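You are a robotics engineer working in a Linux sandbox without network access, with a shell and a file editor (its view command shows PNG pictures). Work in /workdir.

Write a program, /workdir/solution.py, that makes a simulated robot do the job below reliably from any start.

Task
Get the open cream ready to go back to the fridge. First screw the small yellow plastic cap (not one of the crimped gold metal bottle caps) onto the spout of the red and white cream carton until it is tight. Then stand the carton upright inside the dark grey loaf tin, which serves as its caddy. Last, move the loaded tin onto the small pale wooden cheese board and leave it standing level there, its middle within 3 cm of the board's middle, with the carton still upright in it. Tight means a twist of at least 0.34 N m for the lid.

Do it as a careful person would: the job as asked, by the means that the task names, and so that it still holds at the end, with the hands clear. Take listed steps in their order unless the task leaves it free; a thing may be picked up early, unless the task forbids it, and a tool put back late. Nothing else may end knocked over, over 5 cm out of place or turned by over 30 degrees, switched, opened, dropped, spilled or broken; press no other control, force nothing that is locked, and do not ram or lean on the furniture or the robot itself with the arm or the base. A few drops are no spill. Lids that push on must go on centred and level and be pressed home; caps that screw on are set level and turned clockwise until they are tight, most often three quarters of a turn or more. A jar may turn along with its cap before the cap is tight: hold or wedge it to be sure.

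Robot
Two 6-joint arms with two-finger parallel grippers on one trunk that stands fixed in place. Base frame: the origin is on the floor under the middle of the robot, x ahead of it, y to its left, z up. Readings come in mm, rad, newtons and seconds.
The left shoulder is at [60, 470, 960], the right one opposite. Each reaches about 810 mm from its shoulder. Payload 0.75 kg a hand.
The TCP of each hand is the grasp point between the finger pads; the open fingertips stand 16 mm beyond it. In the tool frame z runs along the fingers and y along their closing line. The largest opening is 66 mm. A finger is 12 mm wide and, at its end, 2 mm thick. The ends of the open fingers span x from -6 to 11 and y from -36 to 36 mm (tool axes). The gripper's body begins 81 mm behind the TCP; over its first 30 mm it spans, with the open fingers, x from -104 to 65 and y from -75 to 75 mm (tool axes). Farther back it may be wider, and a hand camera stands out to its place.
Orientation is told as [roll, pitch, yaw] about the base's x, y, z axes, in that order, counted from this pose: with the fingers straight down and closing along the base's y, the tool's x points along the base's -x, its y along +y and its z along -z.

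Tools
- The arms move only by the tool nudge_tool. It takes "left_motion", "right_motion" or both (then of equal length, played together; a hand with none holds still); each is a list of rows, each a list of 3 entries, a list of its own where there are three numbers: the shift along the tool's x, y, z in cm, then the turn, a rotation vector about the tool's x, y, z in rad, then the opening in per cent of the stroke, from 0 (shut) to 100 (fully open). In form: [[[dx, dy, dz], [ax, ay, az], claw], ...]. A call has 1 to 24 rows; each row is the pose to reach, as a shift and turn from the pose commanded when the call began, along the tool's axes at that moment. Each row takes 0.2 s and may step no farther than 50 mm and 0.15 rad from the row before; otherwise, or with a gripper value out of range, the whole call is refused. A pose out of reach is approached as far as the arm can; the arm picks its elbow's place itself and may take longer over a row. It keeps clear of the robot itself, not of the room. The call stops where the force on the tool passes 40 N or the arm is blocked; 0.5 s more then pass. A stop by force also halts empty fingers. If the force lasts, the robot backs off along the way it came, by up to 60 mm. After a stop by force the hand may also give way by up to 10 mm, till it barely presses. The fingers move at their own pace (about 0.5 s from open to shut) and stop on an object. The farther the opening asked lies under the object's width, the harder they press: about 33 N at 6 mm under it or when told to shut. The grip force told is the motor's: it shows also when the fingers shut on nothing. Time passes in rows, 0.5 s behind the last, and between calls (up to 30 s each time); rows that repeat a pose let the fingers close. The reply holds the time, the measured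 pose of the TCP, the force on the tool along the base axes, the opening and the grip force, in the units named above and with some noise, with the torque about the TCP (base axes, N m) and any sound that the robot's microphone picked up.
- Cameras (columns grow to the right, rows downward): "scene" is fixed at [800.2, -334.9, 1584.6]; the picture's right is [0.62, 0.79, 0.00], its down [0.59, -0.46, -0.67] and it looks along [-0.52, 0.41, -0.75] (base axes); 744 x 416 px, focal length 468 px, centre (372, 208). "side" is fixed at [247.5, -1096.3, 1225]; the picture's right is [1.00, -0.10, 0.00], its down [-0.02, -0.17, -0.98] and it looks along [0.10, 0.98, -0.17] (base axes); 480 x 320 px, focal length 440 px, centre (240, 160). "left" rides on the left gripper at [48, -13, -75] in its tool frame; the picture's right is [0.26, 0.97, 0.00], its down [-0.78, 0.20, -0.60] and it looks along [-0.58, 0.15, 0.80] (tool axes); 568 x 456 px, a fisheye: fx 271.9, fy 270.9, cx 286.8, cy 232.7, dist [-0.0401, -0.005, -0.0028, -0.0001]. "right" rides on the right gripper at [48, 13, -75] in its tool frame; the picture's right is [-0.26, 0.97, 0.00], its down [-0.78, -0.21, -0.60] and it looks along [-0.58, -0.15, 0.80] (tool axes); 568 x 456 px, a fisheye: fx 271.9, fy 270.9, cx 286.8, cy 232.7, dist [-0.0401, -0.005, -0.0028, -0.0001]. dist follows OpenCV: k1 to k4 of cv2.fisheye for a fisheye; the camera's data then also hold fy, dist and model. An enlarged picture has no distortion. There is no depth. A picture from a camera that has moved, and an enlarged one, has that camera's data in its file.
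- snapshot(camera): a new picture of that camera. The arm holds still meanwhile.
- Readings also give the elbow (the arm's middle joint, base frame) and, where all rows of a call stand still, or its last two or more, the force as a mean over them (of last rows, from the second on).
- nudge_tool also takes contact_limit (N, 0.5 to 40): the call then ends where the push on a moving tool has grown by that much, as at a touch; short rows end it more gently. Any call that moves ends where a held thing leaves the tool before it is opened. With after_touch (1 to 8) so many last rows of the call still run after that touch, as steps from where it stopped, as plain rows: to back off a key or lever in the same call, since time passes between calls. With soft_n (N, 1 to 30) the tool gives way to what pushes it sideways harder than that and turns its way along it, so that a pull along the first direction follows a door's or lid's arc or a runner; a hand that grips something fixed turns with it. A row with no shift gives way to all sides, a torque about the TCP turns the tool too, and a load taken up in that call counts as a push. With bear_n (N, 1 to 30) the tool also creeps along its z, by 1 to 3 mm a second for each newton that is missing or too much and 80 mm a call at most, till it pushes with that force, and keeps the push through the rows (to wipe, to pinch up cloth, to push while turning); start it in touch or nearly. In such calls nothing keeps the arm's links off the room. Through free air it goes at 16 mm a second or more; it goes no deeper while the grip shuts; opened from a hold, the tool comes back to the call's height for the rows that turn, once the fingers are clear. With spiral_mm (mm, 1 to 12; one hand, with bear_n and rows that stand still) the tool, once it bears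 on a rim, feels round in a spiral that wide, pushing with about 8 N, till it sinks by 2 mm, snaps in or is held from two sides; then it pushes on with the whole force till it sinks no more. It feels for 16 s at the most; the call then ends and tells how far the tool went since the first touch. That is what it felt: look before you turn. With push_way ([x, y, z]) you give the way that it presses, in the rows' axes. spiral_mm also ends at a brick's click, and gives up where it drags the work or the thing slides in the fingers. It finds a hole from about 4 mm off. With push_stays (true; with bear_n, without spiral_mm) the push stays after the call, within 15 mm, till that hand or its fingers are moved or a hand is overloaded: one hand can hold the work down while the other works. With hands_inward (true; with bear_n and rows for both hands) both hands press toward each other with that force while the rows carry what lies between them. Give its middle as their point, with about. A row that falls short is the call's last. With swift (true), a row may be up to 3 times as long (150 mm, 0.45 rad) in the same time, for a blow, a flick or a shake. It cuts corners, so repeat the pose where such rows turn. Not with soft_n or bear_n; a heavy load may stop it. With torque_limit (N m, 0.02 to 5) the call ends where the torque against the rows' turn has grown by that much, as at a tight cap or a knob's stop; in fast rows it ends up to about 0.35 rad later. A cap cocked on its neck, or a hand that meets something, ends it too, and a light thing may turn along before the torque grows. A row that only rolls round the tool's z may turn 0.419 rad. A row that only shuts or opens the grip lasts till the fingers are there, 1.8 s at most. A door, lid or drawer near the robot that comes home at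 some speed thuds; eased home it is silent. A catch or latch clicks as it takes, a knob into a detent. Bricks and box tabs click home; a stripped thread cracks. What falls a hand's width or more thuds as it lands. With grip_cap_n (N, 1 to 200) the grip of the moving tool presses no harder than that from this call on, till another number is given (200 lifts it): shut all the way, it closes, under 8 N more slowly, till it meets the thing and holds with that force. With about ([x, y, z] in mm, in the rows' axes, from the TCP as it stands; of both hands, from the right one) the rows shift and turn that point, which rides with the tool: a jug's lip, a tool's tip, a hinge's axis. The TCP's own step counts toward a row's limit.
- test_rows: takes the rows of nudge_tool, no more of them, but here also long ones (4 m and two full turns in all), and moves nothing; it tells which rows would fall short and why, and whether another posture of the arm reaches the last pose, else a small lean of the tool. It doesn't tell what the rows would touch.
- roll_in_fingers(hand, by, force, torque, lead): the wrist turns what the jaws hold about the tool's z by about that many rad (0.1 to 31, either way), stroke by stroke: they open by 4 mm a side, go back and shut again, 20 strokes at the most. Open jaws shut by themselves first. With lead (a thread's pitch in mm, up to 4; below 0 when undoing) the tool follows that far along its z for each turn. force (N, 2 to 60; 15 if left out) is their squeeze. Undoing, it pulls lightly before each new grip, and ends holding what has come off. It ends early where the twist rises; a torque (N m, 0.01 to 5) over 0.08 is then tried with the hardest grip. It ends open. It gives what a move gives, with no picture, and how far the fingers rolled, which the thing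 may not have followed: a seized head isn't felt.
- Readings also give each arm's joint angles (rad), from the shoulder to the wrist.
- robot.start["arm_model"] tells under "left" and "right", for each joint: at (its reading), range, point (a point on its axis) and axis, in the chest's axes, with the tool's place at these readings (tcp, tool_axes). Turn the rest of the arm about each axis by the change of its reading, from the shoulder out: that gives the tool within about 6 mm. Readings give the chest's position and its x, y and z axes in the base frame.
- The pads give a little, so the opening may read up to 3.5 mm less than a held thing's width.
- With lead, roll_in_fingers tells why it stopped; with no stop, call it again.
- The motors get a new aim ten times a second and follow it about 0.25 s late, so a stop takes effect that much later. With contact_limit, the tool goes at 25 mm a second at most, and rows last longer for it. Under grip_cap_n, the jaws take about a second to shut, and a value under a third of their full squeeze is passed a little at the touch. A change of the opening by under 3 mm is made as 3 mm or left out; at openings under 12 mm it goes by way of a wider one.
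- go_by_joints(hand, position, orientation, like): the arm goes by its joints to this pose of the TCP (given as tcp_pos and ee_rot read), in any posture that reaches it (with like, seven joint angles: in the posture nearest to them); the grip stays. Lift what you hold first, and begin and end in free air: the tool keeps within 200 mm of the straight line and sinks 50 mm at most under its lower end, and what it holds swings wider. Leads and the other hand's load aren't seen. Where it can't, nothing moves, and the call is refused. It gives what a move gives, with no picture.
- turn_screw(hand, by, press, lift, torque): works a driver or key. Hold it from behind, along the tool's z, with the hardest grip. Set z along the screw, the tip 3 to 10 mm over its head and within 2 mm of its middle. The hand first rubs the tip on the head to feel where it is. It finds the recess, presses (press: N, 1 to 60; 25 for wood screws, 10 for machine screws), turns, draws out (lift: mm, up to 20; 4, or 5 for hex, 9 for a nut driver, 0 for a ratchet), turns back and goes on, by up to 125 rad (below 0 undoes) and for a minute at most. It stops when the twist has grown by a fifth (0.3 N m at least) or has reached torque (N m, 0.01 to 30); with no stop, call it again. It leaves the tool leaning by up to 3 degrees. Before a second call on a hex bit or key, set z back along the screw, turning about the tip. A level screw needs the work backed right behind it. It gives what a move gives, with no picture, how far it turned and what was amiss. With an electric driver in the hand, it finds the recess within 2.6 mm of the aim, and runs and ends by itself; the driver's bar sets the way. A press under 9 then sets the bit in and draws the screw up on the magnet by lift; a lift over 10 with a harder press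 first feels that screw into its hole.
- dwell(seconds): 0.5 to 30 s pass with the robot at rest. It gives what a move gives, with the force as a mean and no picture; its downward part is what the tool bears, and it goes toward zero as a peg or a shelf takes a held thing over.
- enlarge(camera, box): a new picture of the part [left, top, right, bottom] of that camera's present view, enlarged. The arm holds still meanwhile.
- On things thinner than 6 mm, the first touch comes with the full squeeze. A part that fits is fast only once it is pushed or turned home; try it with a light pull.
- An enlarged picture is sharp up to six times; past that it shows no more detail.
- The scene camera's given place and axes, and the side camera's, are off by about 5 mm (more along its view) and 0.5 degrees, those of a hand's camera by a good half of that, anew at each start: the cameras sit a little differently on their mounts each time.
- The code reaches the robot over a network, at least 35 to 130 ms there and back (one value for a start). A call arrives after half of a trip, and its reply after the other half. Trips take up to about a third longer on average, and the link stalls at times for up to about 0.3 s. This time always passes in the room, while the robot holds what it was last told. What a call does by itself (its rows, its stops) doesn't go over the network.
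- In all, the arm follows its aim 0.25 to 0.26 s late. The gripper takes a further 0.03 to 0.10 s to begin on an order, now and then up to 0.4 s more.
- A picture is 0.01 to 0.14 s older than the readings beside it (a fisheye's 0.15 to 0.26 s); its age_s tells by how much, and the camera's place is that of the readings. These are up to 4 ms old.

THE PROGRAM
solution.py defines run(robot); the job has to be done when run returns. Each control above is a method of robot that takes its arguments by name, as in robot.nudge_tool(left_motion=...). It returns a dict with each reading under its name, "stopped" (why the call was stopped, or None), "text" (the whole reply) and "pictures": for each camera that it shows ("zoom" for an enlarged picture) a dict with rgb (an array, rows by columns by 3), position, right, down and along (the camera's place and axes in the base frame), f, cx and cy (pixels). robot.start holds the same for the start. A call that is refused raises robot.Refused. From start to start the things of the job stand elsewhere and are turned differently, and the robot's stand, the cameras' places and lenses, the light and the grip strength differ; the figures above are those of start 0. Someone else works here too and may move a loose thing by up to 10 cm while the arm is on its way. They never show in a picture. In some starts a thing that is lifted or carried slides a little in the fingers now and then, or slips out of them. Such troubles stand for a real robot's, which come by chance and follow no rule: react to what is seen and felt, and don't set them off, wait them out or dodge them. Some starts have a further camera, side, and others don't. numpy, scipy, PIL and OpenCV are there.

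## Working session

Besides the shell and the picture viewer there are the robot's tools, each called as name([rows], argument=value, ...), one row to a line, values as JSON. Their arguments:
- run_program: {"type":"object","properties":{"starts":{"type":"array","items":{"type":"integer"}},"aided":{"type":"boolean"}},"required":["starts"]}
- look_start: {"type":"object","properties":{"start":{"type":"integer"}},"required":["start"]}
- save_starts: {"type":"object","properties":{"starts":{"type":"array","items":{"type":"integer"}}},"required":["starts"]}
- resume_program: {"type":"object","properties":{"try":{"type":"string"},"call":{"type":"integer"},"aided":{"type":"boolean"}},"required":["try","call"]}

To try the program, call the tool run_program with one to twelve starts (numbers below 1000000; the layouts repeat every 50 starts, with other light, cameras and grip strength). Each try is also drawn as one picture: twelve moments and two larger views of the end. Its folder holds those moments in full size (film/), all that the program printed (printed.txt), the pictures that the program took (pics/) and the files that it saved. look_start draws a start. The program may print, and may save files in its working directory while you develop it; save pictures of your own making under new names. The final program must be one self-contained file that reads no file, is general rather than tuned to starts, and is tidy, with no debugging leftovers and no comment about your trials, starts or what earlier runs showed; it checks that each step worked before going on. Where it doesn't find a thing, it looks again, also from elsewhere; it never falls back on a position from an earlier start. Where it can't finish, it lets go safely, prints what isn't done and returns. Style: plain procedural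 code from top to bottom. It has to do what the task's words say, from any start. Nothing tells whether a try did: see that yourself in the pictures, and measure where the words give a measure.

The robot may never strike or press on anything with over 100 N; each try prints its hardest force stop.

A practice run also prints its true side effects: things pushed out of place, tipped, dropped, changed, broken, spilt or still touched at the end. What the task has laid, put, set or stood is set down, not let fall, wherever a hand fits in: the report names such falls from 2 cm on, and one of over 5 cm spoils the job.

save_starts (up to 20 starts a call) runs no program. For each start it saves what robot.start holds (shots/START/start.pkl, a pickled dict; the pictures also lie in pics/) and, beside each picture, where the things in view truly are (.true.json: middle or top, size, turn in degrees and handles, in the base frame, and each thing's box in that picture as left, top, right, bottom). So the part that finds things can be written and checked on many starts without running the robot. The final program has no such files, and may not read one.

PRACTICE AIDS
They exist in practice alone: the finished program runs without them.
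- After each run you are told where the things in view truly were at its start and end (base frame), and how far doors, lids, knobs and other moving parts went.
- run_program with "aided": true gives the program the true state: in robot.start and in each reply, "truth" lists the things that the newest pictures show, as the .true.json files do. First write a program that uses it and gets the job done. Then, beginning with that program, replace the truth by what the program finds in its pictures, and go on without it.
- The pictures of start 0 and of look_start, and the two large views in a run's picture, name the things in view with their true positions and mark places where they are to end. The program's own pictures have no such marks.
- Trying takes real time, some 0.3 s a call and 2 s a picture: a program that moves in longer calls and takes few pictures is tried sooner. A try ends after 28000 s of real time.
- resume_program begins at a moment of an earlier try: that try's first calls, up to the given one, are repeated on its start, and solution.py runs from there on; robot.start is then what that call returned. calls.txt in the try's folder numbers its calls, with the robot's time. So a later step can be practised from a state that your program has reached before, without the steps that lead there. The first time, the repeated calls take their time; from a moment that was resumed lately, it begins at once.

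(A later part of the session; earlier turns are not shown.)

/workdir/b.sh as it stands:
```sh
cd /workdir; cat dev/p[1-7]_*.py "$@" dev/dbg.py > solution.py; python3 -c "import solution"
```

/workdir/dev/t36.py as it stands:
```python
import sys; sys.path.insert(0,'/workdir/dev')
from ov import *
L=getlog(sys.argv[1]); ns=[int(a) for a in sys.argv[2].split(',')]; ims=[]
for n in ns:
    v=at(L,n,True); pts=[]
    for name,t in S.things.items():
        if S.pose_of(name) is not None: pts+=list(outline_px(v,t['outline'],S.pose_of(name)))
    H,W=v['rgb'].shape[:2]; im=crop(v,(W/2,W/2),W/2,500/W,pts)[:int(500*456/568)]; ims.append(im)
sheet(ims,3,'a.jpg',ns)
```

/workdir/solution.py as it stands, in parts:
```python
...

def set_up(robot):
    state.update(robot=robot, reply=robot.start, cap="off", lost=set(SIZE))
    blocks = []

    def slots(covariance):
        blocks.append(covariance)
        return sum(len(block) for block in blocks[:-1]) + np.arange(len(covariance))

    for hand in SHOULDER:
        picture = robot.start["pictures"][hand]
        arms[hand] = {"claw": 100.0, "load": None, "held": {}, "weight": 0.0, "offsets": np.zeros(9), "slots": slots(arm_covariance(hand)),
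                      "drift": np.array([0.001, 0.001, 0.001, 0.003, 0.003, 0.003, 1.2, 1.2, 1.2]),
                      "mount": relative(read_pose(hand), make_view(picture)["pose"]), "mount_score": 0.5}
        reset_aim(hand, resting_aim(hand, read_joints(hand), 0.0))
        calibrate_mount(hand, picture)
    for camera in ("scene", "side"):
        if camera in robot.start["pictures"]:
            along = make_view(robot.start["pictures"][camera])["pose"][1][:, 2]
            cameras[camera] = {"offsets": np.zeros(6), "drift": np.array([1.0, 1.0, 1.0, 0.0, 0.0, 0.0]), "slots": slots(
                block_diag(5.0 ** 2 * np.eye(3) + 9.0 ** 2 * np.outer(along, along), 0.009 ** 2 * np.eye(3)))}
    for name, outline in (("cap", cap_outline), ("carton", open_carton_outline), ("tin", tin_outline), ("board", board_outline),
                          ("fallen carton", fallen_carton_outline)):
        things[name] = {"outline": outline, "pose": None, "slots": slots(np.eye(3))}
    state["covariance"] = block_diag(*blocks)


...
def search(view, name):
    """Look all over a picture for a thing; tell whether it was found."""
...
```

```bash
cd /workdir; cat > dev/final.py <<'E'
"build the tidy solution.py from the parts"
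import glob,re,ast
src=''.join(open(f).read() for f in sorted(glob.glob('/workdir/dev/p[1-7]_*.py')))
out=[]
for line in src.split('\n'):
    if re.match(r"\s*(say\(|show\(|tell\(|state\['dbg'\])",line): continue
    out.append(re.sub(r"; (say|show|tell)\(.*$",'',line))
s='\n'.join(out)
a='''    set_up(robot)
    work(robot, [survey])


def work(robot, chores):
    troubles = 0
'''
assert a in s
s=s.replace(a,'''    set_up(robot)
    chores, troubles = [survey], 0
''')
ast.parse(s); assert not re.search(r"\b(say|show|tell)\(|dbg|truth",s)
open('/workdir/solution.py','w').write(s)
print(len(s.split('\n')),'lines, longest',max(map(len,s.split('\n'))))
E
python3 dev/final.py; python3 -m pyflakes solution.py 2>&1 | head; sh b.sh
```

```text
1835 lines, longest 139
python3.13: No module named pyflakes
```

run_program(starts=[116,101,102,107,111,112,113,114,115,166,167,168], aided=true)

```text
start 116: the program ran to its end; ended at 200 s after 120 calls; force stops 0; side effects: none; picture: runs/036_start116/film.png
truly, at the start (base frame, mm): light cream carton middle [517.0, 284.0, 926.0], turned -4.0 degrees; loaf tin top [377.0, -51.0, 864.0], turned 90.0 degrees; loaf tin middle [377.0, -51.0, 895.0], turned 90.0 degrees; cheese board middle [525.0, 33.0, 872.0], turned 90.0 degrees; kitchen scale tare button middle [615.0, 806.0, 879.0], slid to -0.0 (shut 0.0, open 2.0); crown cap middle [615.0, -564.0, 863.0], turned 90.0 degrees; walnut middle [635.0, -395.0, 875.0], turned 90.0 degrees
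truly, at the end (base frame, mm): light cream carton middle [520.0, -23.0, 955.0], turned -105.0 degrees; loaf tin top [530.0, 30.0, 889.0], turned 91.0 degrees; loaf tin middle [530.0, 30.0, 920.0], turned 91.0 degrees; cheese board middle [525.0, 33.0, 872.0], turned 90.0 degrees; lid middle [520.0, -23.0, 1020.0], turned -114.0 degrees
truly, parts that move: kitchen scale tare button slides from 0 (shut) to 2 (open) mm: -0 at the start, -0 to -0 on the way, -0 at the end
done

start 101: the program ran to its end; ended at 221 s after 133 calls; force stops 0; side effects: none; picture: runs/036_start101/film.png
truly, at the start (base frame, mm): light cream carton middle [492.0, 52.0, 926.0], turned -22.0 degrees; loaf tin top [350.0, -200.0, 864.0], turned 90.0 degrees; loaf tin middle [350.0, -200.0, 895.0], turned 90.0 degrees; cheese board middle [494.0, -140.0, 872.0], turned 90.0 degrees; kitchen scale tare button middle [615.0, 706.0, 879.0], slid to -0.0 (shut 0.0, open 2.0); kitchen scale middle [670.0, 620.0, 869.0], turned -180.0 degrees; lid middle [389.0, 120.0, 865.0], turned 90.0 degrees
truly, at the end (base frame, mm): light cream carton middle [485.0, -82.0, 955.0], turned 1.0 degrees; loaf tin top [493.0, -140.0, 889.0], turned 91.0 degrees; loaf tin middle [493.0, -140.0, 920.0], turned 91.0 degrees; cheese board middle [494.0, -140.0, 872.0], turned 90.0 degrees; lid middle [485.0, -82.0, 1020.0], turned -45.0 degrees
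truly, parts that move: kitchen scale tare button slides from 0 (shut) to 2 (open) mm: -0 at the start, -0 to -0 on the way, -0 at the end
done

start 102: the program ran to its end; ended at 193 s after 114 calls; force stops 0; side effects: none; picture: runs/036_start102/film.png
truly, at the start (base frame, mm): light cream carton middle [411.0, 125.0, 926.0], turned 130.0 degrees; loaf tin top [373.0, -174.0, 864.0], turned 90.0 degrees; loaf tin middle [373.0, -174.0, 895.0], turned 90.0 degrees; cheese board middle [525.0, -53.0, 872.0], turned 90.0 degrees; lid middle [420.0, 207.0, 865.0], turned 90.0 degrees; butter dish middle [650.0, 67.0, 872.0], turned 90.0 degrees
truly, at the end (base frame, mm): light cream carton middle [517.0, 4.0, 955.0], turned 83.0 degrees; loaf tin top [524.0, -51.0, 889.0], turned 91.0 degrees; loaf tin middle [524.0, -51.0, 920.0], turned 91.0 degrees; cheese board middle [525.0, -53.0, 872.0], turned 90.0 degrees; lid middle [517.0, 4.0, 1020.0], turned -90.0 degrees
done

start 107: the program ran to its end; ended at 188 s after 113 calls; force stops 0; side effects: none; picture: runs/036_start107/film.png
truly, at the start (base frame, mm): light cream carton middle [335.0, 162.0, 926.0], turned -165.0 degrees; loaf tin top [364.0, -156.0, 864.0], turned 90.0 degrees; loaf tin middle [364.0, -156.0, 895.0], turned 90.0 degrees; cheese board middle [525.0, -108.0, 872.0], turned 90.0 degrees; lid middle [420.0, 152.0, 865.0], turned 90.0 degrees
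truly, at the end (base frame, mm): light cream carton middle [519.0, -51.0, 955.0], turned -177.0 degrees; loaf tin top [530.0, -105.0, 889.0], turned 91.0 degrees; loaf tin middle [530.0, -105.0, 920.0], turned 91.0 degrees; cheese board middle [525.0, -108.0, 872.0], turned 90.0 degrees; lid middle [519.0, -51.0, 1020.0], turned -58.0 degrees
done

start 111: the program ran to its end; ended at 186 s after 111 calls; force stops 0; side effects: none; picture: runs/036_start111/film.png
truly, at the start (base frame, mm): light cream carton middle [336.0, 63.0, 926.0], turned 123.0 degrees; loaf tin top [356.0, -189.0, 864.0], turned 90.0 degrees; loaf tin middle [356.0, -189.0, 895.0], turned 90.0 degrees; cheese board middle [525.0, -78.0, 872.0], turned 90.0 degrees; lid middle [420.0, 182.0, 865.0], turned 90.0 degrees; endive leaf middle [665.0, -218.0, 865.0], turned -166.0 degrees; butter dish middle [650.0, 42.0, 872.0], turned 90.0 degrees; endive leaf middle [670.0, -96.0, 865.0], turned 148.0 degrees
truly, at the end (base frame, mm): light cream carton middle [440.0, -130.0, 955.0], turned 180.0 degrees; loaf tin top [497.0, -119.0, 889.0], turned 180.0 degrees; loaf tin middle [497.0, -119.0, 920.0], turned 180.0 degrees; cheese board middle [525.0, -78.0, 872.0], turned 90.0 degrees; lid middle [440.0, -130.0, 1020.0], turned 37.0 degrees
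trouble: the right hand cannot reach [ 516. -194. 1010.]
done

start 112: the program ran to its end; ended at 377 s after 219 calls; force stops 0; side effects: none; picture: runs/036_start112/film.png
truly, at the start (base frame, mm): light cream carton middle [393.0, 64.0, 926.0], turned -143.0 degrees; loaf tin top [347.0, -123.0, 864.0], turned 90.0 degrees; loaf tin middle [347.0, -123.0, 895.0], turned 90.0 degrees; cheese board middle [525.0, -10.0, 872.0], turned 90.0 degrees; lid middle [420.0, 250.0, 865.0], turned 90.0 degrees; butter dish middle [650.0, 110.0, 872.0], turned 90.0 degrees
truly, at the end (base frame, mm): light cream carton middle [504.0, -34.0, 951.0], turned -174.0 degrees; loaf tin top [363.0, -158.0, 4.0], turned 59.0 degrees; loaf tin middle [363.0, -158.0, 35.0], turned 59.0 degrees; cheese board middle [525.0, -10.0, 872.0], turned 90.0 degrees; lid middle [504.0, -34.0, 1016.0], turned -47.0 degrees
trouble: the carton is not in the right hand
trouble: the tin is not in the left hand
trouble: the tin is not in the left hand
trouble: the tin is not in the left hand
trouble: the tin is not in the left hand
trouble: the tin is not in the left hand
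trouble: the tin is not in the left hand
trouble: the tin is not in the left hand
trouble: the tin is not in the left hand
not done: the tin does not stand on the board

start 113: the program ran to its end; ended at 192 s after 117 calls; force stops 0; side effects: none; picture: runs/036_start113/film.png
truly, at the start (base frame, mm): light cream carton middle [438.0, 99.0, 926.0], turned 24.0 degrees; loaf tin top [349.0, -192.0, 864.0], turned 90.0 degrees; loaf tin middle [349.0, -192.0, 895.0], turned 90.0 degrees; cheese board middle [498.0, -90.0, 872.0], turned 90.0 degrees; lid middle [393.0, 170.0, 865.0], turned 90.0 degrees; endive leaf middle [638.0, -230.0, 865.0], turned -166.0 degrees; endive leaf middle [643.0, -108.0, 865.0], turned 148.0 degrees; endive leaf middle [673.0, -175.0, 865.0], turned 170.0 degrees; butter dish middle [623.0, 30.0, 872.0], turned 90.0 degrees
truly, at the end (base frame, mm): light cream carton middle [492.0, -38.0, 955.0], turned 0.0 degrees; loaf tin top [499.0, -91.0, 889.0], turned 91.0 degrees; loaf tin middle [499.0, -91.0, 920.0], turned 91.0 degrees; cheese board middle [498.0, -90.0, 872.0], turned 90.0 degrees; lid middle [492.0, -38.0, 1020.0], turned -102.0 degrees
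done

start 114: the program ran to its end; ended at 190 s after 114 calls; force stops 0; side effects: none; picture: runs/036_start114/film.png
truly, at the start (base frame, mm): light cream carton middle [335.0, 43.0, 926.0], turned 80.0 degrees; loaf tin top [355.0, -142.0, 864.0], turned 90.0 degrees; loaf tin middle [355.0, -142.0, 895.0], turned 90.0 degrees; cheese board middle [525.0, -66.0, 872.0], turned 90.0 degrees; lid middle [420.0, 194.0, 865.0], turned 90.0 degrees; butter dish middle [650.0, 54.0, 872.0], turned 90.0 degrees
truly, at the end (base frame, mm): light cream carton middle [518.0, -12.0, 955.0], turned 91.0 degrees; loaf tin top [526.0, -66.0, 889.0], turned 91.0 degrees; loaf tin middle [526.0, -66.0, 920.0], turned 91.0 degrees; cheese board middle [525.0, -66.0, 872.0], turned 90.0 degrees; lid middle [518.0, -12.0, 1020.0], turned -86.0 degrees
done

start 115: the program ran to its end; ended at 196 s after 121 calls; force stops 0; side effects: none; picture: runs/036_start115/film.png
truly, at the start (base frame, mm): light cream carton middle [392.0, 126.0, 926.0], turned 107.0 degrees; loaf tin top [360.0, -82.0, 864.0], turned 90.0 degrees; loaf tin middle [360.0, -82.0, 895.0], turned 90.0 degrees; cheese board middle [525.0, -39.0, 872.0], turned 90.0 degrees; lid middle [420.0, 221.0, 865.0], turned 90.0 degrees; butter dish middle [650.0, 81.0, 872.0], turned 90.0 degrees
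truly, at the end (base frame, mm): light cream carton middle [521.0, 17.0, 955.0], turned 91.0 degrees; loaf tin top [528.0, -39.0, 889.0], turned 92.0 degrees; loaf tin middle [528.0, -39.0, 920.0], turned 92.0 degrees; cheese board middle [525.0, -39.0, 872.0], turned 90.0 degrees; lid middle [521.0, 17.0, 1020.0], turned -159.0 degrees
done

start 166: the program ran to its end; ended at 190 s after 113 calls; force stops 0; side effects: none; picture: runs/036_start166/film.png
truly, at the start (base frame, mm): light cream carton middle [517.0, 284.0, 926.0], turned -4.0 degrees; loaf tin top [377.0, -51.0, 864.0], turned 90.0 degrees; loaf tin middle [377.0, -51.0, 895.0], turned 90.0 degrees; cheese board middle [525.0, 33.0, 872.0], turned 90.0 degrees; lid middle [420.0, 293.0, 865.0], turned 90.0 degrees; butter dish middle [650.0, 153.0, 872.0], turned 90.0 degrees; endive leaf middle [665.0, -107.0, 865.0], turned -166.0 degrees
truly, at the end (base frame, mm): light cream carton middle [511.0, -19.0, 955.0], turned -91.0 degrees; loaf tin top [526.0, 29.0, 889.0], turned 87.0 degrees; loaf tin middle [526.0, 29.0, 920.0], turned 87.0 degrees; cheese board middle [525.0, 33.0, 872.0], turned 90.0 degrees; lid middle [511.0, -19.0, 1020.0], turned 66.0 degrees
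done

start 167: the program ran to its end; ended at 193 s after 120 calls; force stops 0; side effects: none; picture: runs/036_start167/film.png
truly, at the start (base frame, mm): light cream carton middle [496.0, 109.0, 926.0], turned 137.0 degrees; loaf tin top [354.0, -233.0, 864.0], turned 90.0 degrees; loaf tin middle [354.0, -233.0, 895.0], turned 90.0 degrees; cheese board middle [525.0, -62.0, 872.0], turned 90.0 degrees; kitchen scale tare button middle [615.0, 756.0, 879.0], slid to -0.0 (shut 0.0, open 2.0); kitchen scale middle [670.0, 670.0, 869.0], turned 180.0 degrees; endive leaf middle [665.0, -202.0, 865.0], turned -166.0 degrees; endive leaf middle [670.0, -80.0, 865.0], turned 148.0 degrees
truly, at the end (base frame, mm): light cream carton middle [518.0, -6.0, 955.0], turned 92.0 degrees; loaf tin top [527.0, -60.0, 889.0], turned 92.0 degrees; loaf tin middle [527.0, -60.0, 920.0], turned 92.0 degrees; cheese board middle [525.0, -62.0, 872.0], turned 90.0 degrees
truly, parts that move: kitchen scale tare button slides from 0 (shut) to 2 (open) mm: -0 at the start, -0 to -0 on the way, -0 at the end
done

start 168: the program ran to its end; ended at 221 s after 131 calls; force stops 0; side effects: none; picture: runs/036_start168/film.png
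truly, at the start (base frame, mm): light cream carton middle [503.0, 216.0, 926.0], turned -124.0 degrees; loaf tin top [359.0, -208.0, 864.0], turned 90.0 degrees; loaf tin middle [359.0, -208.0, 895.0], turned 90.0 degrees; cheese board middle [525.0, -91.0, 872.0], turned 90.0 degrees; kitchen scale tare button middle [615.0, 706.0, 879.0], slid to -0.0 (shut 0.0, open 2.0); lid middle [420.0, 169.0, 865.0], turned 90.0 degrees; kitchen scale middle [670.0, 620.0, 869.0], turned 180.0 degrees
truly, at the end (base frame, mm): light cream carton middle [521.0, -37.0, 955.0], turned 175.0 degrees; loaf tin top [527.0, -91.0, 889.0], turned 89.0 degrees; loaf tin middle [527.0, -91.0, 920.0], turned 89.0 degrees; cheese board middle [525.0, -91.0, 872.0], turned 90.0 degrees; lid middle [521.0, -37.0, 1020.0], turned -119.0 degrees
truly, parts that move: kitchen scale tare button slides from 0 (shut) to 2 (open) mm: -0 at the start, -0 to -0 on the way, -0 at the end
done
```

```bash
cd /workdir; python3 dev/sum.py 036 | cut -c1-420; echo; grep "#\(7[89]\|[89][0-9]\|1[0-9][0-9]\)\]" runs/036_start111/trace.txt | grep -v "TRUE" | cut -c1-170 | head -70
```

```text
036_start101 Fmax 16: #16 take cap; #29 take carton; #44 take carton; #52 take cap; (-1.0,5.7 q0.39); (-0.8,1.2 q0.44); (-0.9,-3.5 q0.41); (-1.0,-4.2 q0.63); (0.5,-6.7 q0.52); #109 take tin
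036_start102 Fmax 21: #13 take carton; #28 take carton; #36 take cap; (2.5,7.3 q0.53); (0.3,-4.3 q0.49); (-0.5,-4.5 q0.47); (0.5,-7.1 q0.66); #72 carton q0.5 d[-14,-3,7] r[0,3,2]; #74 carton q0.72 d[-2,-5,-8] r[1,-3,2]; #88 take tin
036_start107 Fmax 19: #13 take carton; #28 take carton; #36 take cap; (1.5,6.3 q0.41); (-0.5,-4.1 q0.36); (-1.8,-4.1 q0.49); (-0.7,-6.8 q0.72); #89 take tin
036_start111 Fmax 25: #15 take carton; #23 take cap; (0.7,3.9 q0.46); (-0.2,-4.1 q0.46); (-0.1,-5.0 q0.64); (0.8,-7.6 q0.57); #61 carton q0.66 d[-6,1,2] r[0,0,0]; #76 take tin; #87 board err [-33.5 -35.8]; #104 TROUBLE the right hand cannot reach [ 516. -194. 1010.]
036_start112 Fmax 21: #14 take cap; #27 take carton; #42 take carton; #50 take cap; (1.2,3.6 q0.57); (1.2,1.8 q0.6); (-1.0,-4.3 q0.48); (-0.9,-4.1 q0.53); (0.2,-6.4 q0.61); #89 STOPPED stopped in row 9 (right hand): the held thing left the tool; t; #89 TROUBLE the carton is not in the right hand; #95 tin err [157.3 140.7]; #101 take carton; #107 carton q0.28 d[2,-2,-1] r[0,0,1]; #109 carton q0.29 d[1,1,-1] r[0,-1,0];
036_start113 Fmax 18: #13 take carton; #16 carton q0.49 d[-4,-1,3] r[1,-1,0]; #28 take carton; #36 take cap; (-0.9,7.5 q0.43); (-0.1,1.2 q0.57); (0.5,-4.1 q0.39); (-0.8,-3.9 q0.49); (-0.1,-6.4 q0.6); #93 take tin
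036_start114 Fmax 18: #13 take carton; #28 take carton; #36 take cap; (0.8,5.3 q0.47); (0.2,-4.0 q0.43); (0.1,-4.8 q0.68); (0.7,-7.6 q0.74); #88 take tin
036_start115 Fmax 25: #13 take carton; #28 take carton; #36 take cap; (1.5,-0.8 q0.69); (0.4,-3.4 q0.58); (-0.8,-4.5 q0.52); (0.5,-7.1 q0.62); #91 take tin; #98 board err [-31.4 -39.4]; #102 board err [-31.6 -39.3]; #106 board err [-31.6 -39.2]
036_start116 Fmax 22: #13 take carton; #28 take carton; #36 take cap; (1.4,2.4 q0.51); (0.1,0.8 q0.48); (-0.1,-4.2 q0.4); (-0.6,-5.0 q0.56); (0.7,-7.3 q0.66); #77 carton q0.64 d[-9,0,6] r[0,1,0]; #93 take tin
036_start166 Fmax 19: #13 take carton; #28 take carton; #36 take cap; (0.8,3.6 q0.49); (-0.4,-4.0 q0.39); (0.0,-4.8 q0.61); (0.8,-7.1 q0.65); #89 take tin
036_start167 Fmax 15: #13 take carton; #28 take carton; #30 carton q0.54 d[1,-2,4] r[0,1,1]; #36 take cap; (1.0,1.3 q0.6); (1.9,0.5 q0.65); (0.1,-4.2 q0.62); (-1.0,-4.7 q0.69); (0.7,-7.3 q0.62); #92 take tin
036_start168 Fmax 22: #15 take carton; #30 take carton; #38 take cap; (0.0,3.5 q0.47); (-0.1,1.2 q0.42); (-1.2,-3.6 q0.51); (-0.2,-4.2 q0.65); (0.8,-6.5 q0.65); #74 carton q0.66 d[-5,0,2] r[0,0,0]; #76 carton q0.64 d[-7,0,2] r[0,0,0]; #90 take tin; #92 hangs from rim [ 363.3 -206.4  866.1]; #105 take tin; #114 board err [ -0.5 -15.3]

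[136 #78] lifted r p [ 301.9 -188.   926.2] F [-1.   1.3 -8.5] M [-0.22, 0.33, -0.01] o 4.00 g 33.10 q5 136.55 
[136 #79]   seen scene board [526.1 -78.8] 91 q0.56 e[ 1.1 -0.8]
[138 #80] over [ 301.4 -187.3  957.6] r p [ 301.8 -186.6  957.4] F [ 0.5  0.2 -7.1] M [-0.48, 0.68, -0.02] o 4.00 g 33.30 q5 137.88 
[138 #81]   seen scene board [526.1 -78.8] 90 q0.56 e[ 1.1 -0.8]
[140 #82] over [ 331.3 -167.5  957.6] r p [ 332.  -169.2  956.7] F [-1.8 -2.8 -8.1] M [-0.36, 0.68, -0.07] o 4.00 g 32.90 q5 136.10 
[140 #83]   seen scene board [526.1 -78.7] 90 q0.58 e[ 1.1 -0.7]
[142 #84] over [ 361.2 -150.1  957.6] r p [ 359.  -148.2  957.6] F [ -6.8  -5.8 -10.7] M [-0.13, 0.24, -0.01] o 4.00 g 32.90 q5 134.36 
[142 #85]   seen scene board [526.1 -78.7] 90 q0.53 e[ 1.1 -0.7]
[144 #86] over [ 388.5 -129.6  957.6] r p [ 389.4 -129.6  956.4] F [ 0.5  0.7 -6.7] M [-0.39, 0.71, -0.07] o 4.00 g 33.10 q5 132.29 
[144 #87]     candidate board [575. -80.] 0.47 0.31 of 0.60
[144 #87]     candidate board [620. -20.] 0.33 0.17 of 0.60
[144 #87]     candidate board [495.  -42.5] 0.33 0.33 of 0.60
[144 #87]     candidate board [ 495.  -117.5] 0.32 0.64 of 0.60
[144 #87]     candidate board [577.5 -80. ] 0.47 0.28 of 0.60
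[144 #87]     candidate board [ 660.  -117.5] 0.33 0.24 of 0.60
[144 #87]     candidate board [ 610. -110.] 0.29 0.24 of 0.60
[144 #87]     candidate board [ 625. -110.] 0.27 0.19 of 0.60
[144 #87]   seen scene+ board [ 491.5 -113.8] 0 q0.64 e[-33.5 -35.8]
[148 #88] over [ 397.5 -139.8  957.6] r p [ 397.1 -138.4  956.1] F [ 3.9  3.1 -4.3] M [-0.42, 0.61, 0.08] o 4.00 g 33.00 q5 109.96 
[148 #89]     candidate board [530. -80.] 0.51 0.58 of 0.60
[148 #89]     candidate board [495.  -42.5] 0.34 0.34 of 0.60
[148 #89]     candidate board [550. -80.] 0.31 0.46 of 0.60
[148 #89]     candidate board [462.5  22.5] 0.29 0.16 of 0.60
[148 #89]     candidate board [527.5 -77.5] 0.47 0.58 of 0.60
[148 #89]     candidate board [577.5 -82.5] 0.32 0.24 of 0.60
[148 #89]     candidate board [627.5 -95. ] 0.29 0.19 of 0.60
[148 #89]     candidate board [ 630. -110.] 0.25 0.18 of 0.60
[151 #90] over [ 408.1 -148.   957.6] r p [ 406.4 -147.4  956.8] F [ -4.9  -4.4 -10.5] M [-0.12, 0.17, -0.04] o 4.00 g 33.10 q5 90.13 
[151 #91]     candidate board [530.  -77.5] 0.46 0.49 of 0.60
[151 #91]     candidate board [495.  -42.5] 0.34 0.34 of 0.60
[151 #91]     candidate board [462.5  22.5] 0.28 0.17 of 0.60
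[151 #91]     candidate board [525.    7.5] 0.28 0.20 of 0.60
[151 #91]     candidate board [527.5 -80. ] 0.45 0.47 of 0.60
[155 #92] over [ 420.1 -155.7  957.6] r p [ 419.6 -153.7  959.1] F [-0.1  0.6 -6.2] M [-0.51, 0.35, 0.09] o 4.00 g 33.10 q5 72.80 
[155 #93]     candidate board [530.  -77.5] 0.43 0.49 of 0.60
[155 #93]     candidate board [495.  -42.5] 0.35 0.35 of 0.60
[155 #93]     candidate board [525.    7.5] 0.31 0.26 of 0.60
[155 #93]     candidate board [525.   -7.5] 0.28 0.34 of 0.60
[155 #93]     candidate board [527.5 -77.5] 0.39 0.49 of 0.60
[158 #94] over [ 436.  -160.8  957.6] r p [ 436.1 -160.   957.9] F [ 1.4  0.  -5.6] M [-0.4, 0.5, 0.17] o 4.00 g 33.10 q5 57.92 
[158 #95]     candidate board [530.  -77.5] 0.36 0.46 of 0.60
[158 #95]     candidate board [495.  -42.5] 0.31 0.31 of 0.60
[158 #95]     candidate board [525.  10.] 0.30 0.30 of 0.60
[158 #95]     candidate board [525.  -5.] 0.26 0.35 of 0.60
[158 #95]     candidate board [527.5 -77.5] 0.25 0.47 of 0.60
[162 #96] over [ 454.6 -165.2  957.6] r p [ 454.5 -165.2  958. ] F [-8.1 -5.5 -9.5] M [-0.51, -0.09, 0.05] o 4.00 g 33.20 q5 45.62 
[162 #97]     candidate board [530.  -77.5] 0.28 0.44 of 0.60
[162 #97]     candidate board [462.5  22.5] 0.26 0.19 of 0.60
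[166 #98] over [ 474.6 -168.2  957.6] r p [ 475.4 -168.1  956.7] F [-13.5  -7.  -10.6] M [-0.41, -0.4, -0.1] o 4.00 g 32.80 q5 34.32 
[166 #99]     candidate board [462.5  22.5] 0.27 0.24 of 0.60
[169 #100] over [ 490.3 -168.3  957.6] r p [ 489.5 -167.3  957.4] F [-0.2 -0.6 -7. ] M [-0.41, 0.05, 0.12] o 4.00 g 33.50 q5 27.41 
[169 #101]     candidate board [462.5  22.5] 0.27 0.24 of 0.60
[172 #102] low r p [ 492.5 -167.8  950. ] F [22.2 11.5 -1. ] M [-0.37, 0.24, 0.14] o 4.00 g 33.00 q5 26.60 
[174 #103] down [ 490.3 -168.3  935.6] goal [ 491.5 -113.8  885. ] r p [ 494.4 -173.5  935.9] F [12.6  3.9  9. ] M [-0.23, 0.58, 0.09] o 4.00 g 32.60 q5 25.78 
[175 #104] let go r p [ 494.5 -173.5  935.5] F [7.7 3.5 5.4] M [-0.15, 0.27, 0.11] o 34.00 g 0.00 q5 25.50 
[175 #104] TROUBLE the right hand cannot reach [ 516. -194. 1010.]
[182 #108]   seen scene+ carton [ 438.6 -130. ] 90 q0.56 e[-1.4  0. ] tin [ 497.4 -119.5] 180 q0.69 e[ 0.4 -0.5]
[182 #108]     candidate board [ 460.  -242.5] 0.42 0.21 of 0.60
[182 #108]     candidate board [ 437.5 -242.5] 0.36 0.37 of 0.60
[182 #108]     candidate board [457.5   5. ] 0.34 0.16 of 0.60
[182 #108]     candidate board [ 437.5 -212.5] 0.34 0.23 of 0.60
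[182 #108]     candidate board [ 460. -250.] 0.49 0.45 of 0.60
[182 #108]     candidate board [ 440.  -212.5] 0.46 0.23 of 0.60
[182 #108]     candidate board [ 440.  -242.5] 0.44 0.37 of 0.60
[182 #109]   seen scene tin [ 497.3 -119.6] 180 q0.67 e[ 0.3 -0.6] carton [ 438.  -129.5] 90 q0.70 e[-2.   0.5]
[182 #110]   seen scene+ carton [ 438.2 -129.8] 90 q0.57 e[-1.8  0.2] tin [ 497.3 -119.5] 180 q0.67 e[ 0.3 -0.5]
[182 #110]     candidate board [ 460. -240.] 0.42 0.23 of 0.60
[182 #110]     candidate board [ 437.5 -242.5] 0.36 0.23 of 0.60
[182 #110]     candidate board [460.   12.5] 0.36 0.29 of 0.60
[182 #110]     candidate board [ 437.5 -215. ] 0.34 0.29 of 0.60
```

```bash
cd /workdir; grep "#\(7[0-9]\|[89][0-9]\|1[0-2][0-9]\)\]" runs/036_start112/trace.txt | grep -v "candidate\|   turn" | cut -c1-210 | head -90
```

```text
[126 #83]   load carton 0.56 moved [0.1 0.3 0.4] [-1.2 -0.3  0.2] tilt [0.7 0. ]
[126 #83] cap from spout 0.24 -6.36 along -0.40 tilt 0.22 q 0.61 axis [-0.9  0.5]
[126 #83]    TRUE cap [392, 177, 991] y-6 t1 carton [392, 178, 927] y-133 t1
[135 #87] lifted r p [382.2 161.6 949.6] F [-2.5 -6.7 -5.6] M [0.14, 0.07, 0.4] o 53.70 g 15.00 q5 -93.80 
[135 #87]    TRUE carton [391, 179, 930] y-132 t1
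[135 #88]   load carton 0.59 moved [0.2 0.1 0.6] [-0.4  0.6  0.2] tilt [-0.3  1.3]
[135 #89] STOPPED stopped in row 9 (right hand): the held thing left the tool; the commanded pose is now the measured one
[138 #89] TROUBLE the carton is not in the right hand
[138 #89]    TRUE cap [394, 176, 991] y-3 t0 carton [394, 176, 926] y-130 t0 tin [347, -123, 895] y90 t0 board [525, -10, 872] y90 t0
[149 #94]   seen scene+ carton [393.3 178. ] 48 q0.39 e[-0.7  2. ]
[149 #95]   seen scene tin [504.3  17.7] 90 q0.52 e[157.3 140.7] carton [393.7 177.5] 48 q0.48 e[-0.3  1.5]
[149 #95] as it is 0.84
[159 #98]   seen right carton [395.8 176.8] 49 q0.46 e[1.8 0.8]
[161 #100]   seen right carton [395.9 176.7] 50 q0.44 e[1.9 0.7]
[164 #101] close on carton miss [ 3.5  0.4 -1.4]
[165 #102] gripped r p [384.9 163.5 947.9] F [0.1 1.6 1.1] M [-0.06, 0.02, -0.38] o 53.90 g 15.40 q5 -86.67 
[165 #102]    TRUE carton [393, 177, 928] y-130 t1
[165 #103]   load carton 0.68 moved [-1.5  0.2 -1. ] [ 0.5 -0.2 -1.1] tilt [-0.5  0.8]
[167 #104] lifted r p [384.5 163.8 950.4] F [ 5.5 14.8 -7.2] M [0.03, 0.15, 0.11] o 53.70 g 15.30 q5 -91.94 
[167 #104]    TRUE carton [393, 177, 930] y-130 t1
[167 #105]   load carton 0.65 moved [-0.  0. -0.] [ 0.1 -0.  -0.1] tilt [-0.8  1.8]
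[170 #106] lifted r p [ 384.9  166.1 1015.9] F [ 3.6 13.5 -3.5] M [-0.3, 0.15, -0.38] o 53.00 g 15.50 q5 -124.83 
[170 #106]    TRUE carton [393, 177, 958] y-130 t1
[170 #107]   load carton 0.28 moved [ 2.2 -2.1 -1.3] [0.3 0.3 1.1] tilt [-0.3  1.8]
[176 #108] over [ 491.6  -38.8 1034.8] r p [ 493.1  -40.5 1036.1] F [-2.5 -5.9 -5.7] M [0.07, 0.03, 0.2] o 52.80 g 15.60 q5 -86.55 
[176 #108]    TRUE cap [502, -38, 1038] y-53 t2 carton [505, -38, 973] y-180 t2 tin [347, -123, 895] y90 t0 board [525, -10, 872] y90 t0
[176 #109]   load carton 0.29 moved [ 1.3  0.9 -1.2] [-0.4 -1.4 -0.4] tilt [1.1 0.8]
[176 #110]   seen scene tin [507.   17.6] 91 q0.64 e[160.  140.6]
[180 #111] low r p [491.5 -34.6 999.4] F [ 4.8  6.3 17.7] M [-0.29, -0.12, -0.36] o 53.20 g 17.10 q5 -71.60 
[180 #111]    TRUE carton [505, -31, 952] y-179 t0
[185 #112] down [490.4 -38.7 946.8] goal [507.6 -37.4 864. ] r p [489.4 -36.3 958.1] F [ 3.3  3.5 12.6] M [-0.13, -0.22, 0.35] o 53.90 g 16.00 q5 -68.75 
[185 #112]    TRUE carton [506, -33, 952] y-180 t2
[186 #113] let go r p [486.4 -39.7 942.5] F [1.1 3.1 5.9] M [-0.25, -0.09, -0.11] o 66.00 g 0.80 q5 -68.26 
[186 #113]    TRUE carton [506, -32, 951] y-180 t0
[188 #116]   seen scene carton [503.9 -36. ] -2 q0.31 e[-0.1 -2. ] tin [508.1  17.9] 91 q0.66 e[195.1 125.9]
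[188 #116] tin grasp left [11.5 53.8 48. ] [ -43.7   29.3   85.4  -27.    31.9 -108.5]
[201 #119]   seen scene tin [508.1  17.9] 91 q0.66 e[145.1 175.9]
[204 #122]   seen scene tin [508.1  18. ] 91 q0.69 e[145.1 176. ]
[208 #124] close on tin miss [ 1.6 -0.9 -1.4]
[209 #125] gripped l p [453.8  29.3 905.9] F [-0.3  0.  -0.2] M [0.1, 0.04, -0.06] o 0.00 g 26.00 q5 -108.27 
[209 #125]    TRUE tin [363, -158, 35] y59 t0
[209 #125] TROUBLE the tin is not in the left hand
[209 #125]    TRUE cap [504, -34, 1016] y-47 t0 carton [504, -34, 951] y-174 t0 tin [363, -158, 35] y59 t0 board [525, -10, 872] y90 t0
[217 #129]   seen scene+ board [521.2  -4.9] 91 q0.62 e[-3.8  5.1]
```

```bash
cd /workdir; grep "#\([0-9]\|1[0-2]\|9[0-6]\)\]" runs/036_start112/trace.txt | grep -v TRUE | cut -c1-200 | head -50; python3 dev/t36.py 036_start112 1,93,94,95,110,129
```

```text
[0 #1]     candidate tin [522.5   2.5] 0.67 0.54 of 0.50
[0 #1]     candidate tin [357.5 305. ] 0.59 0.13 of 0.50
[0 #1]     candidate tin [357.5 290. ] 0.58 0.21 of 0.50
[0 #1]     candidate tin [ 667.5 -140. ] 0.57 0.22 of 0.50
[0 #1]   seen scene tin [515.9  22.9] 91 q0.54 e[168.9 145.9]
[0 #1]     candidate board [537.5  10. ] 0.61 0.61 of 0.48
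[0 #1]     candidate board [455.  227.5] 0.56 0.05 of 0.48
[0 #1]     candidate board [455.  242.5] 0.48 0.05 of 0.48
[0 #1]     candidate board [567.5  47.5] 0.46 0.16 of 0.48
[0 #1]     candidate board [537.5   2.5] 0.87 0.65 of 0.48
[0 #1]     candidate board [540.  222.5] 0.46 0.03 of 0.48
[0 #1]     candidate board [622.5  35. ] 0.42 0.21 of 0.48
[0 #1]     candidate board [522.5   0. ] 0.42 0.26 of 0.48
[0 #1]   seen scene board [536.3  10.8] 90 q0.65 e[11.3 20.8]
[0 #1]     candidate carton [405.  70.] 0.73 0.43 of 0.35
[0 #1]     candidate carton [452.5 185. ] 0.39 0.18 of 0.35
[0 #1]     candidate carton [ 600.  -227.5] 0.38 0.20 of 0.35
[0 #1]     candidate carton [607.5 290. ] 0.36 0.12 of 0.35
[0 #1]   seen scene carton [402.8  72.9] 36 q0.43 e[9.8 8.9]
[0 #1]     candidate cap [427.5 262.5] 0.61 0.59 of 0.55
[0 #1]   seen scene cap [429.3 255.5] 0 q0.59 e[9.3 5.5]
[8 #5]   seen right carton [396.8  65.7] 36 q0.46 e[3.8 1.7]
[13 #8]   seen left cap [421.4 248.4] -0 q0.61 e[ 1.4 -1.6] carton [392.7  64.5] 37 q0.40 e[-0.3  0.5]
[13 #8] as it is 0.03
[13 #8] spot 0.52 [392.7  90.  860. ]
[17 #10]   seen left cap [420.8 250.1] -0 q0.74 e[0.8 0.1]
[19 #12]   seen left cap [420.7 250. ] -0 q0.78 e[ 0.7 -0. ]
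[149 #94]   seen scene+ carton [393.3 178. ] 48 q0.39 e[-0.7  2. ]
[149 #94]     candidate board [522.5 -35. ] 0.55 0.31 of 0.60
[149 #94]     candidate board [522.5 -50. ] 0.50 0.07 of 0.60
[149 #94]     candidate board [522.5  30. ] 0.44 0.24 of 0.60
[149 #94]     candidate board [522.5  47.5] 0.44 0.28 of 0.60
[149 #94]     candidate board [485.   22.5] 0.43 0.15 of 0.60
[149 #94]     candidate board [610.  25.] 0.40 0.15 of 0.60
[149 #94]     candidate board [565.   32.5] 0.40 0.15 of 0.60
[149 #94]     candidate board [465.  -17.5] 0.37 0.14 of 0.60
[149 #95]   seen scene tin [504.3  17.7] 90 q0.52 e[157.3 140.7] carton [393.7 177.5] 48 q0.48 e[-0.3  1.5]
[149 #95] as it is 0.84Traceback (most recent call last):
  File "/workdir/dev/t36.py", line 5, in <module>
    v=at(L,n,True); pts=[]
  File "/workdir/dev/ov.py", line 13, in at
    return S.hand_view(h,e['r']['pictures'][h]) if h in S.arms else S.room_view(h,e['r']['pictures']['zoom' if 'box' in e['kw'] else h])
                         ~~~~~~~~~~~~~~~~~~^^^
KeyError: 'left'
```

```bash
cd /workdir; ls; ls dev | head -100; wc -l dev/p*.py; cp -r dev dev_old/c8
```

```text
b.sh
dev
dev_old
pics
runs
shots
solution.py
start0
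tools.py
v
base.py
dbg.py
ds.py
ed.py
final.py
lg.py
mkset.py
mock.py
mock2.py
moved.py
ov.py
p1_motion.py
p2_shapes.py
p3_see.py
p4_find.py
p5_plan.py
p6_handle.py
p7_job.py
pics.py
sum.py
t10.py
t11.py
t12.py
t13.py
t14.py
t15.py
t16.py
t17.py
t18.py
t19.py
t2.py
t20.py
t21.py
t22.py
t23.py
t24.py
t25.py
t26.py
t27.py
t28.py
t29.py
t3.py
t30.py
t31.py
t32.py
t33.py
t34.py
t35.py
t36.py
t37.py
t38.py
t39.py
t4.py
t40.py
t41.py
t5.py
t6.py
t7.py
t8.py
t9.py
vis0.py
x10.py
x11.py
x12.py
x8.py
x9.py
xc.py
  309 dev/p1_motion.py
  149 dev/p2_shapes.py
  348 dev/p3_see.py
  145 dev/p4_find.py
  336 dev/p5_plan.py
  254 dev/p6_handle.py
  317 dev/p7_job.py
    9 dev/pics.py
 1867 total
```

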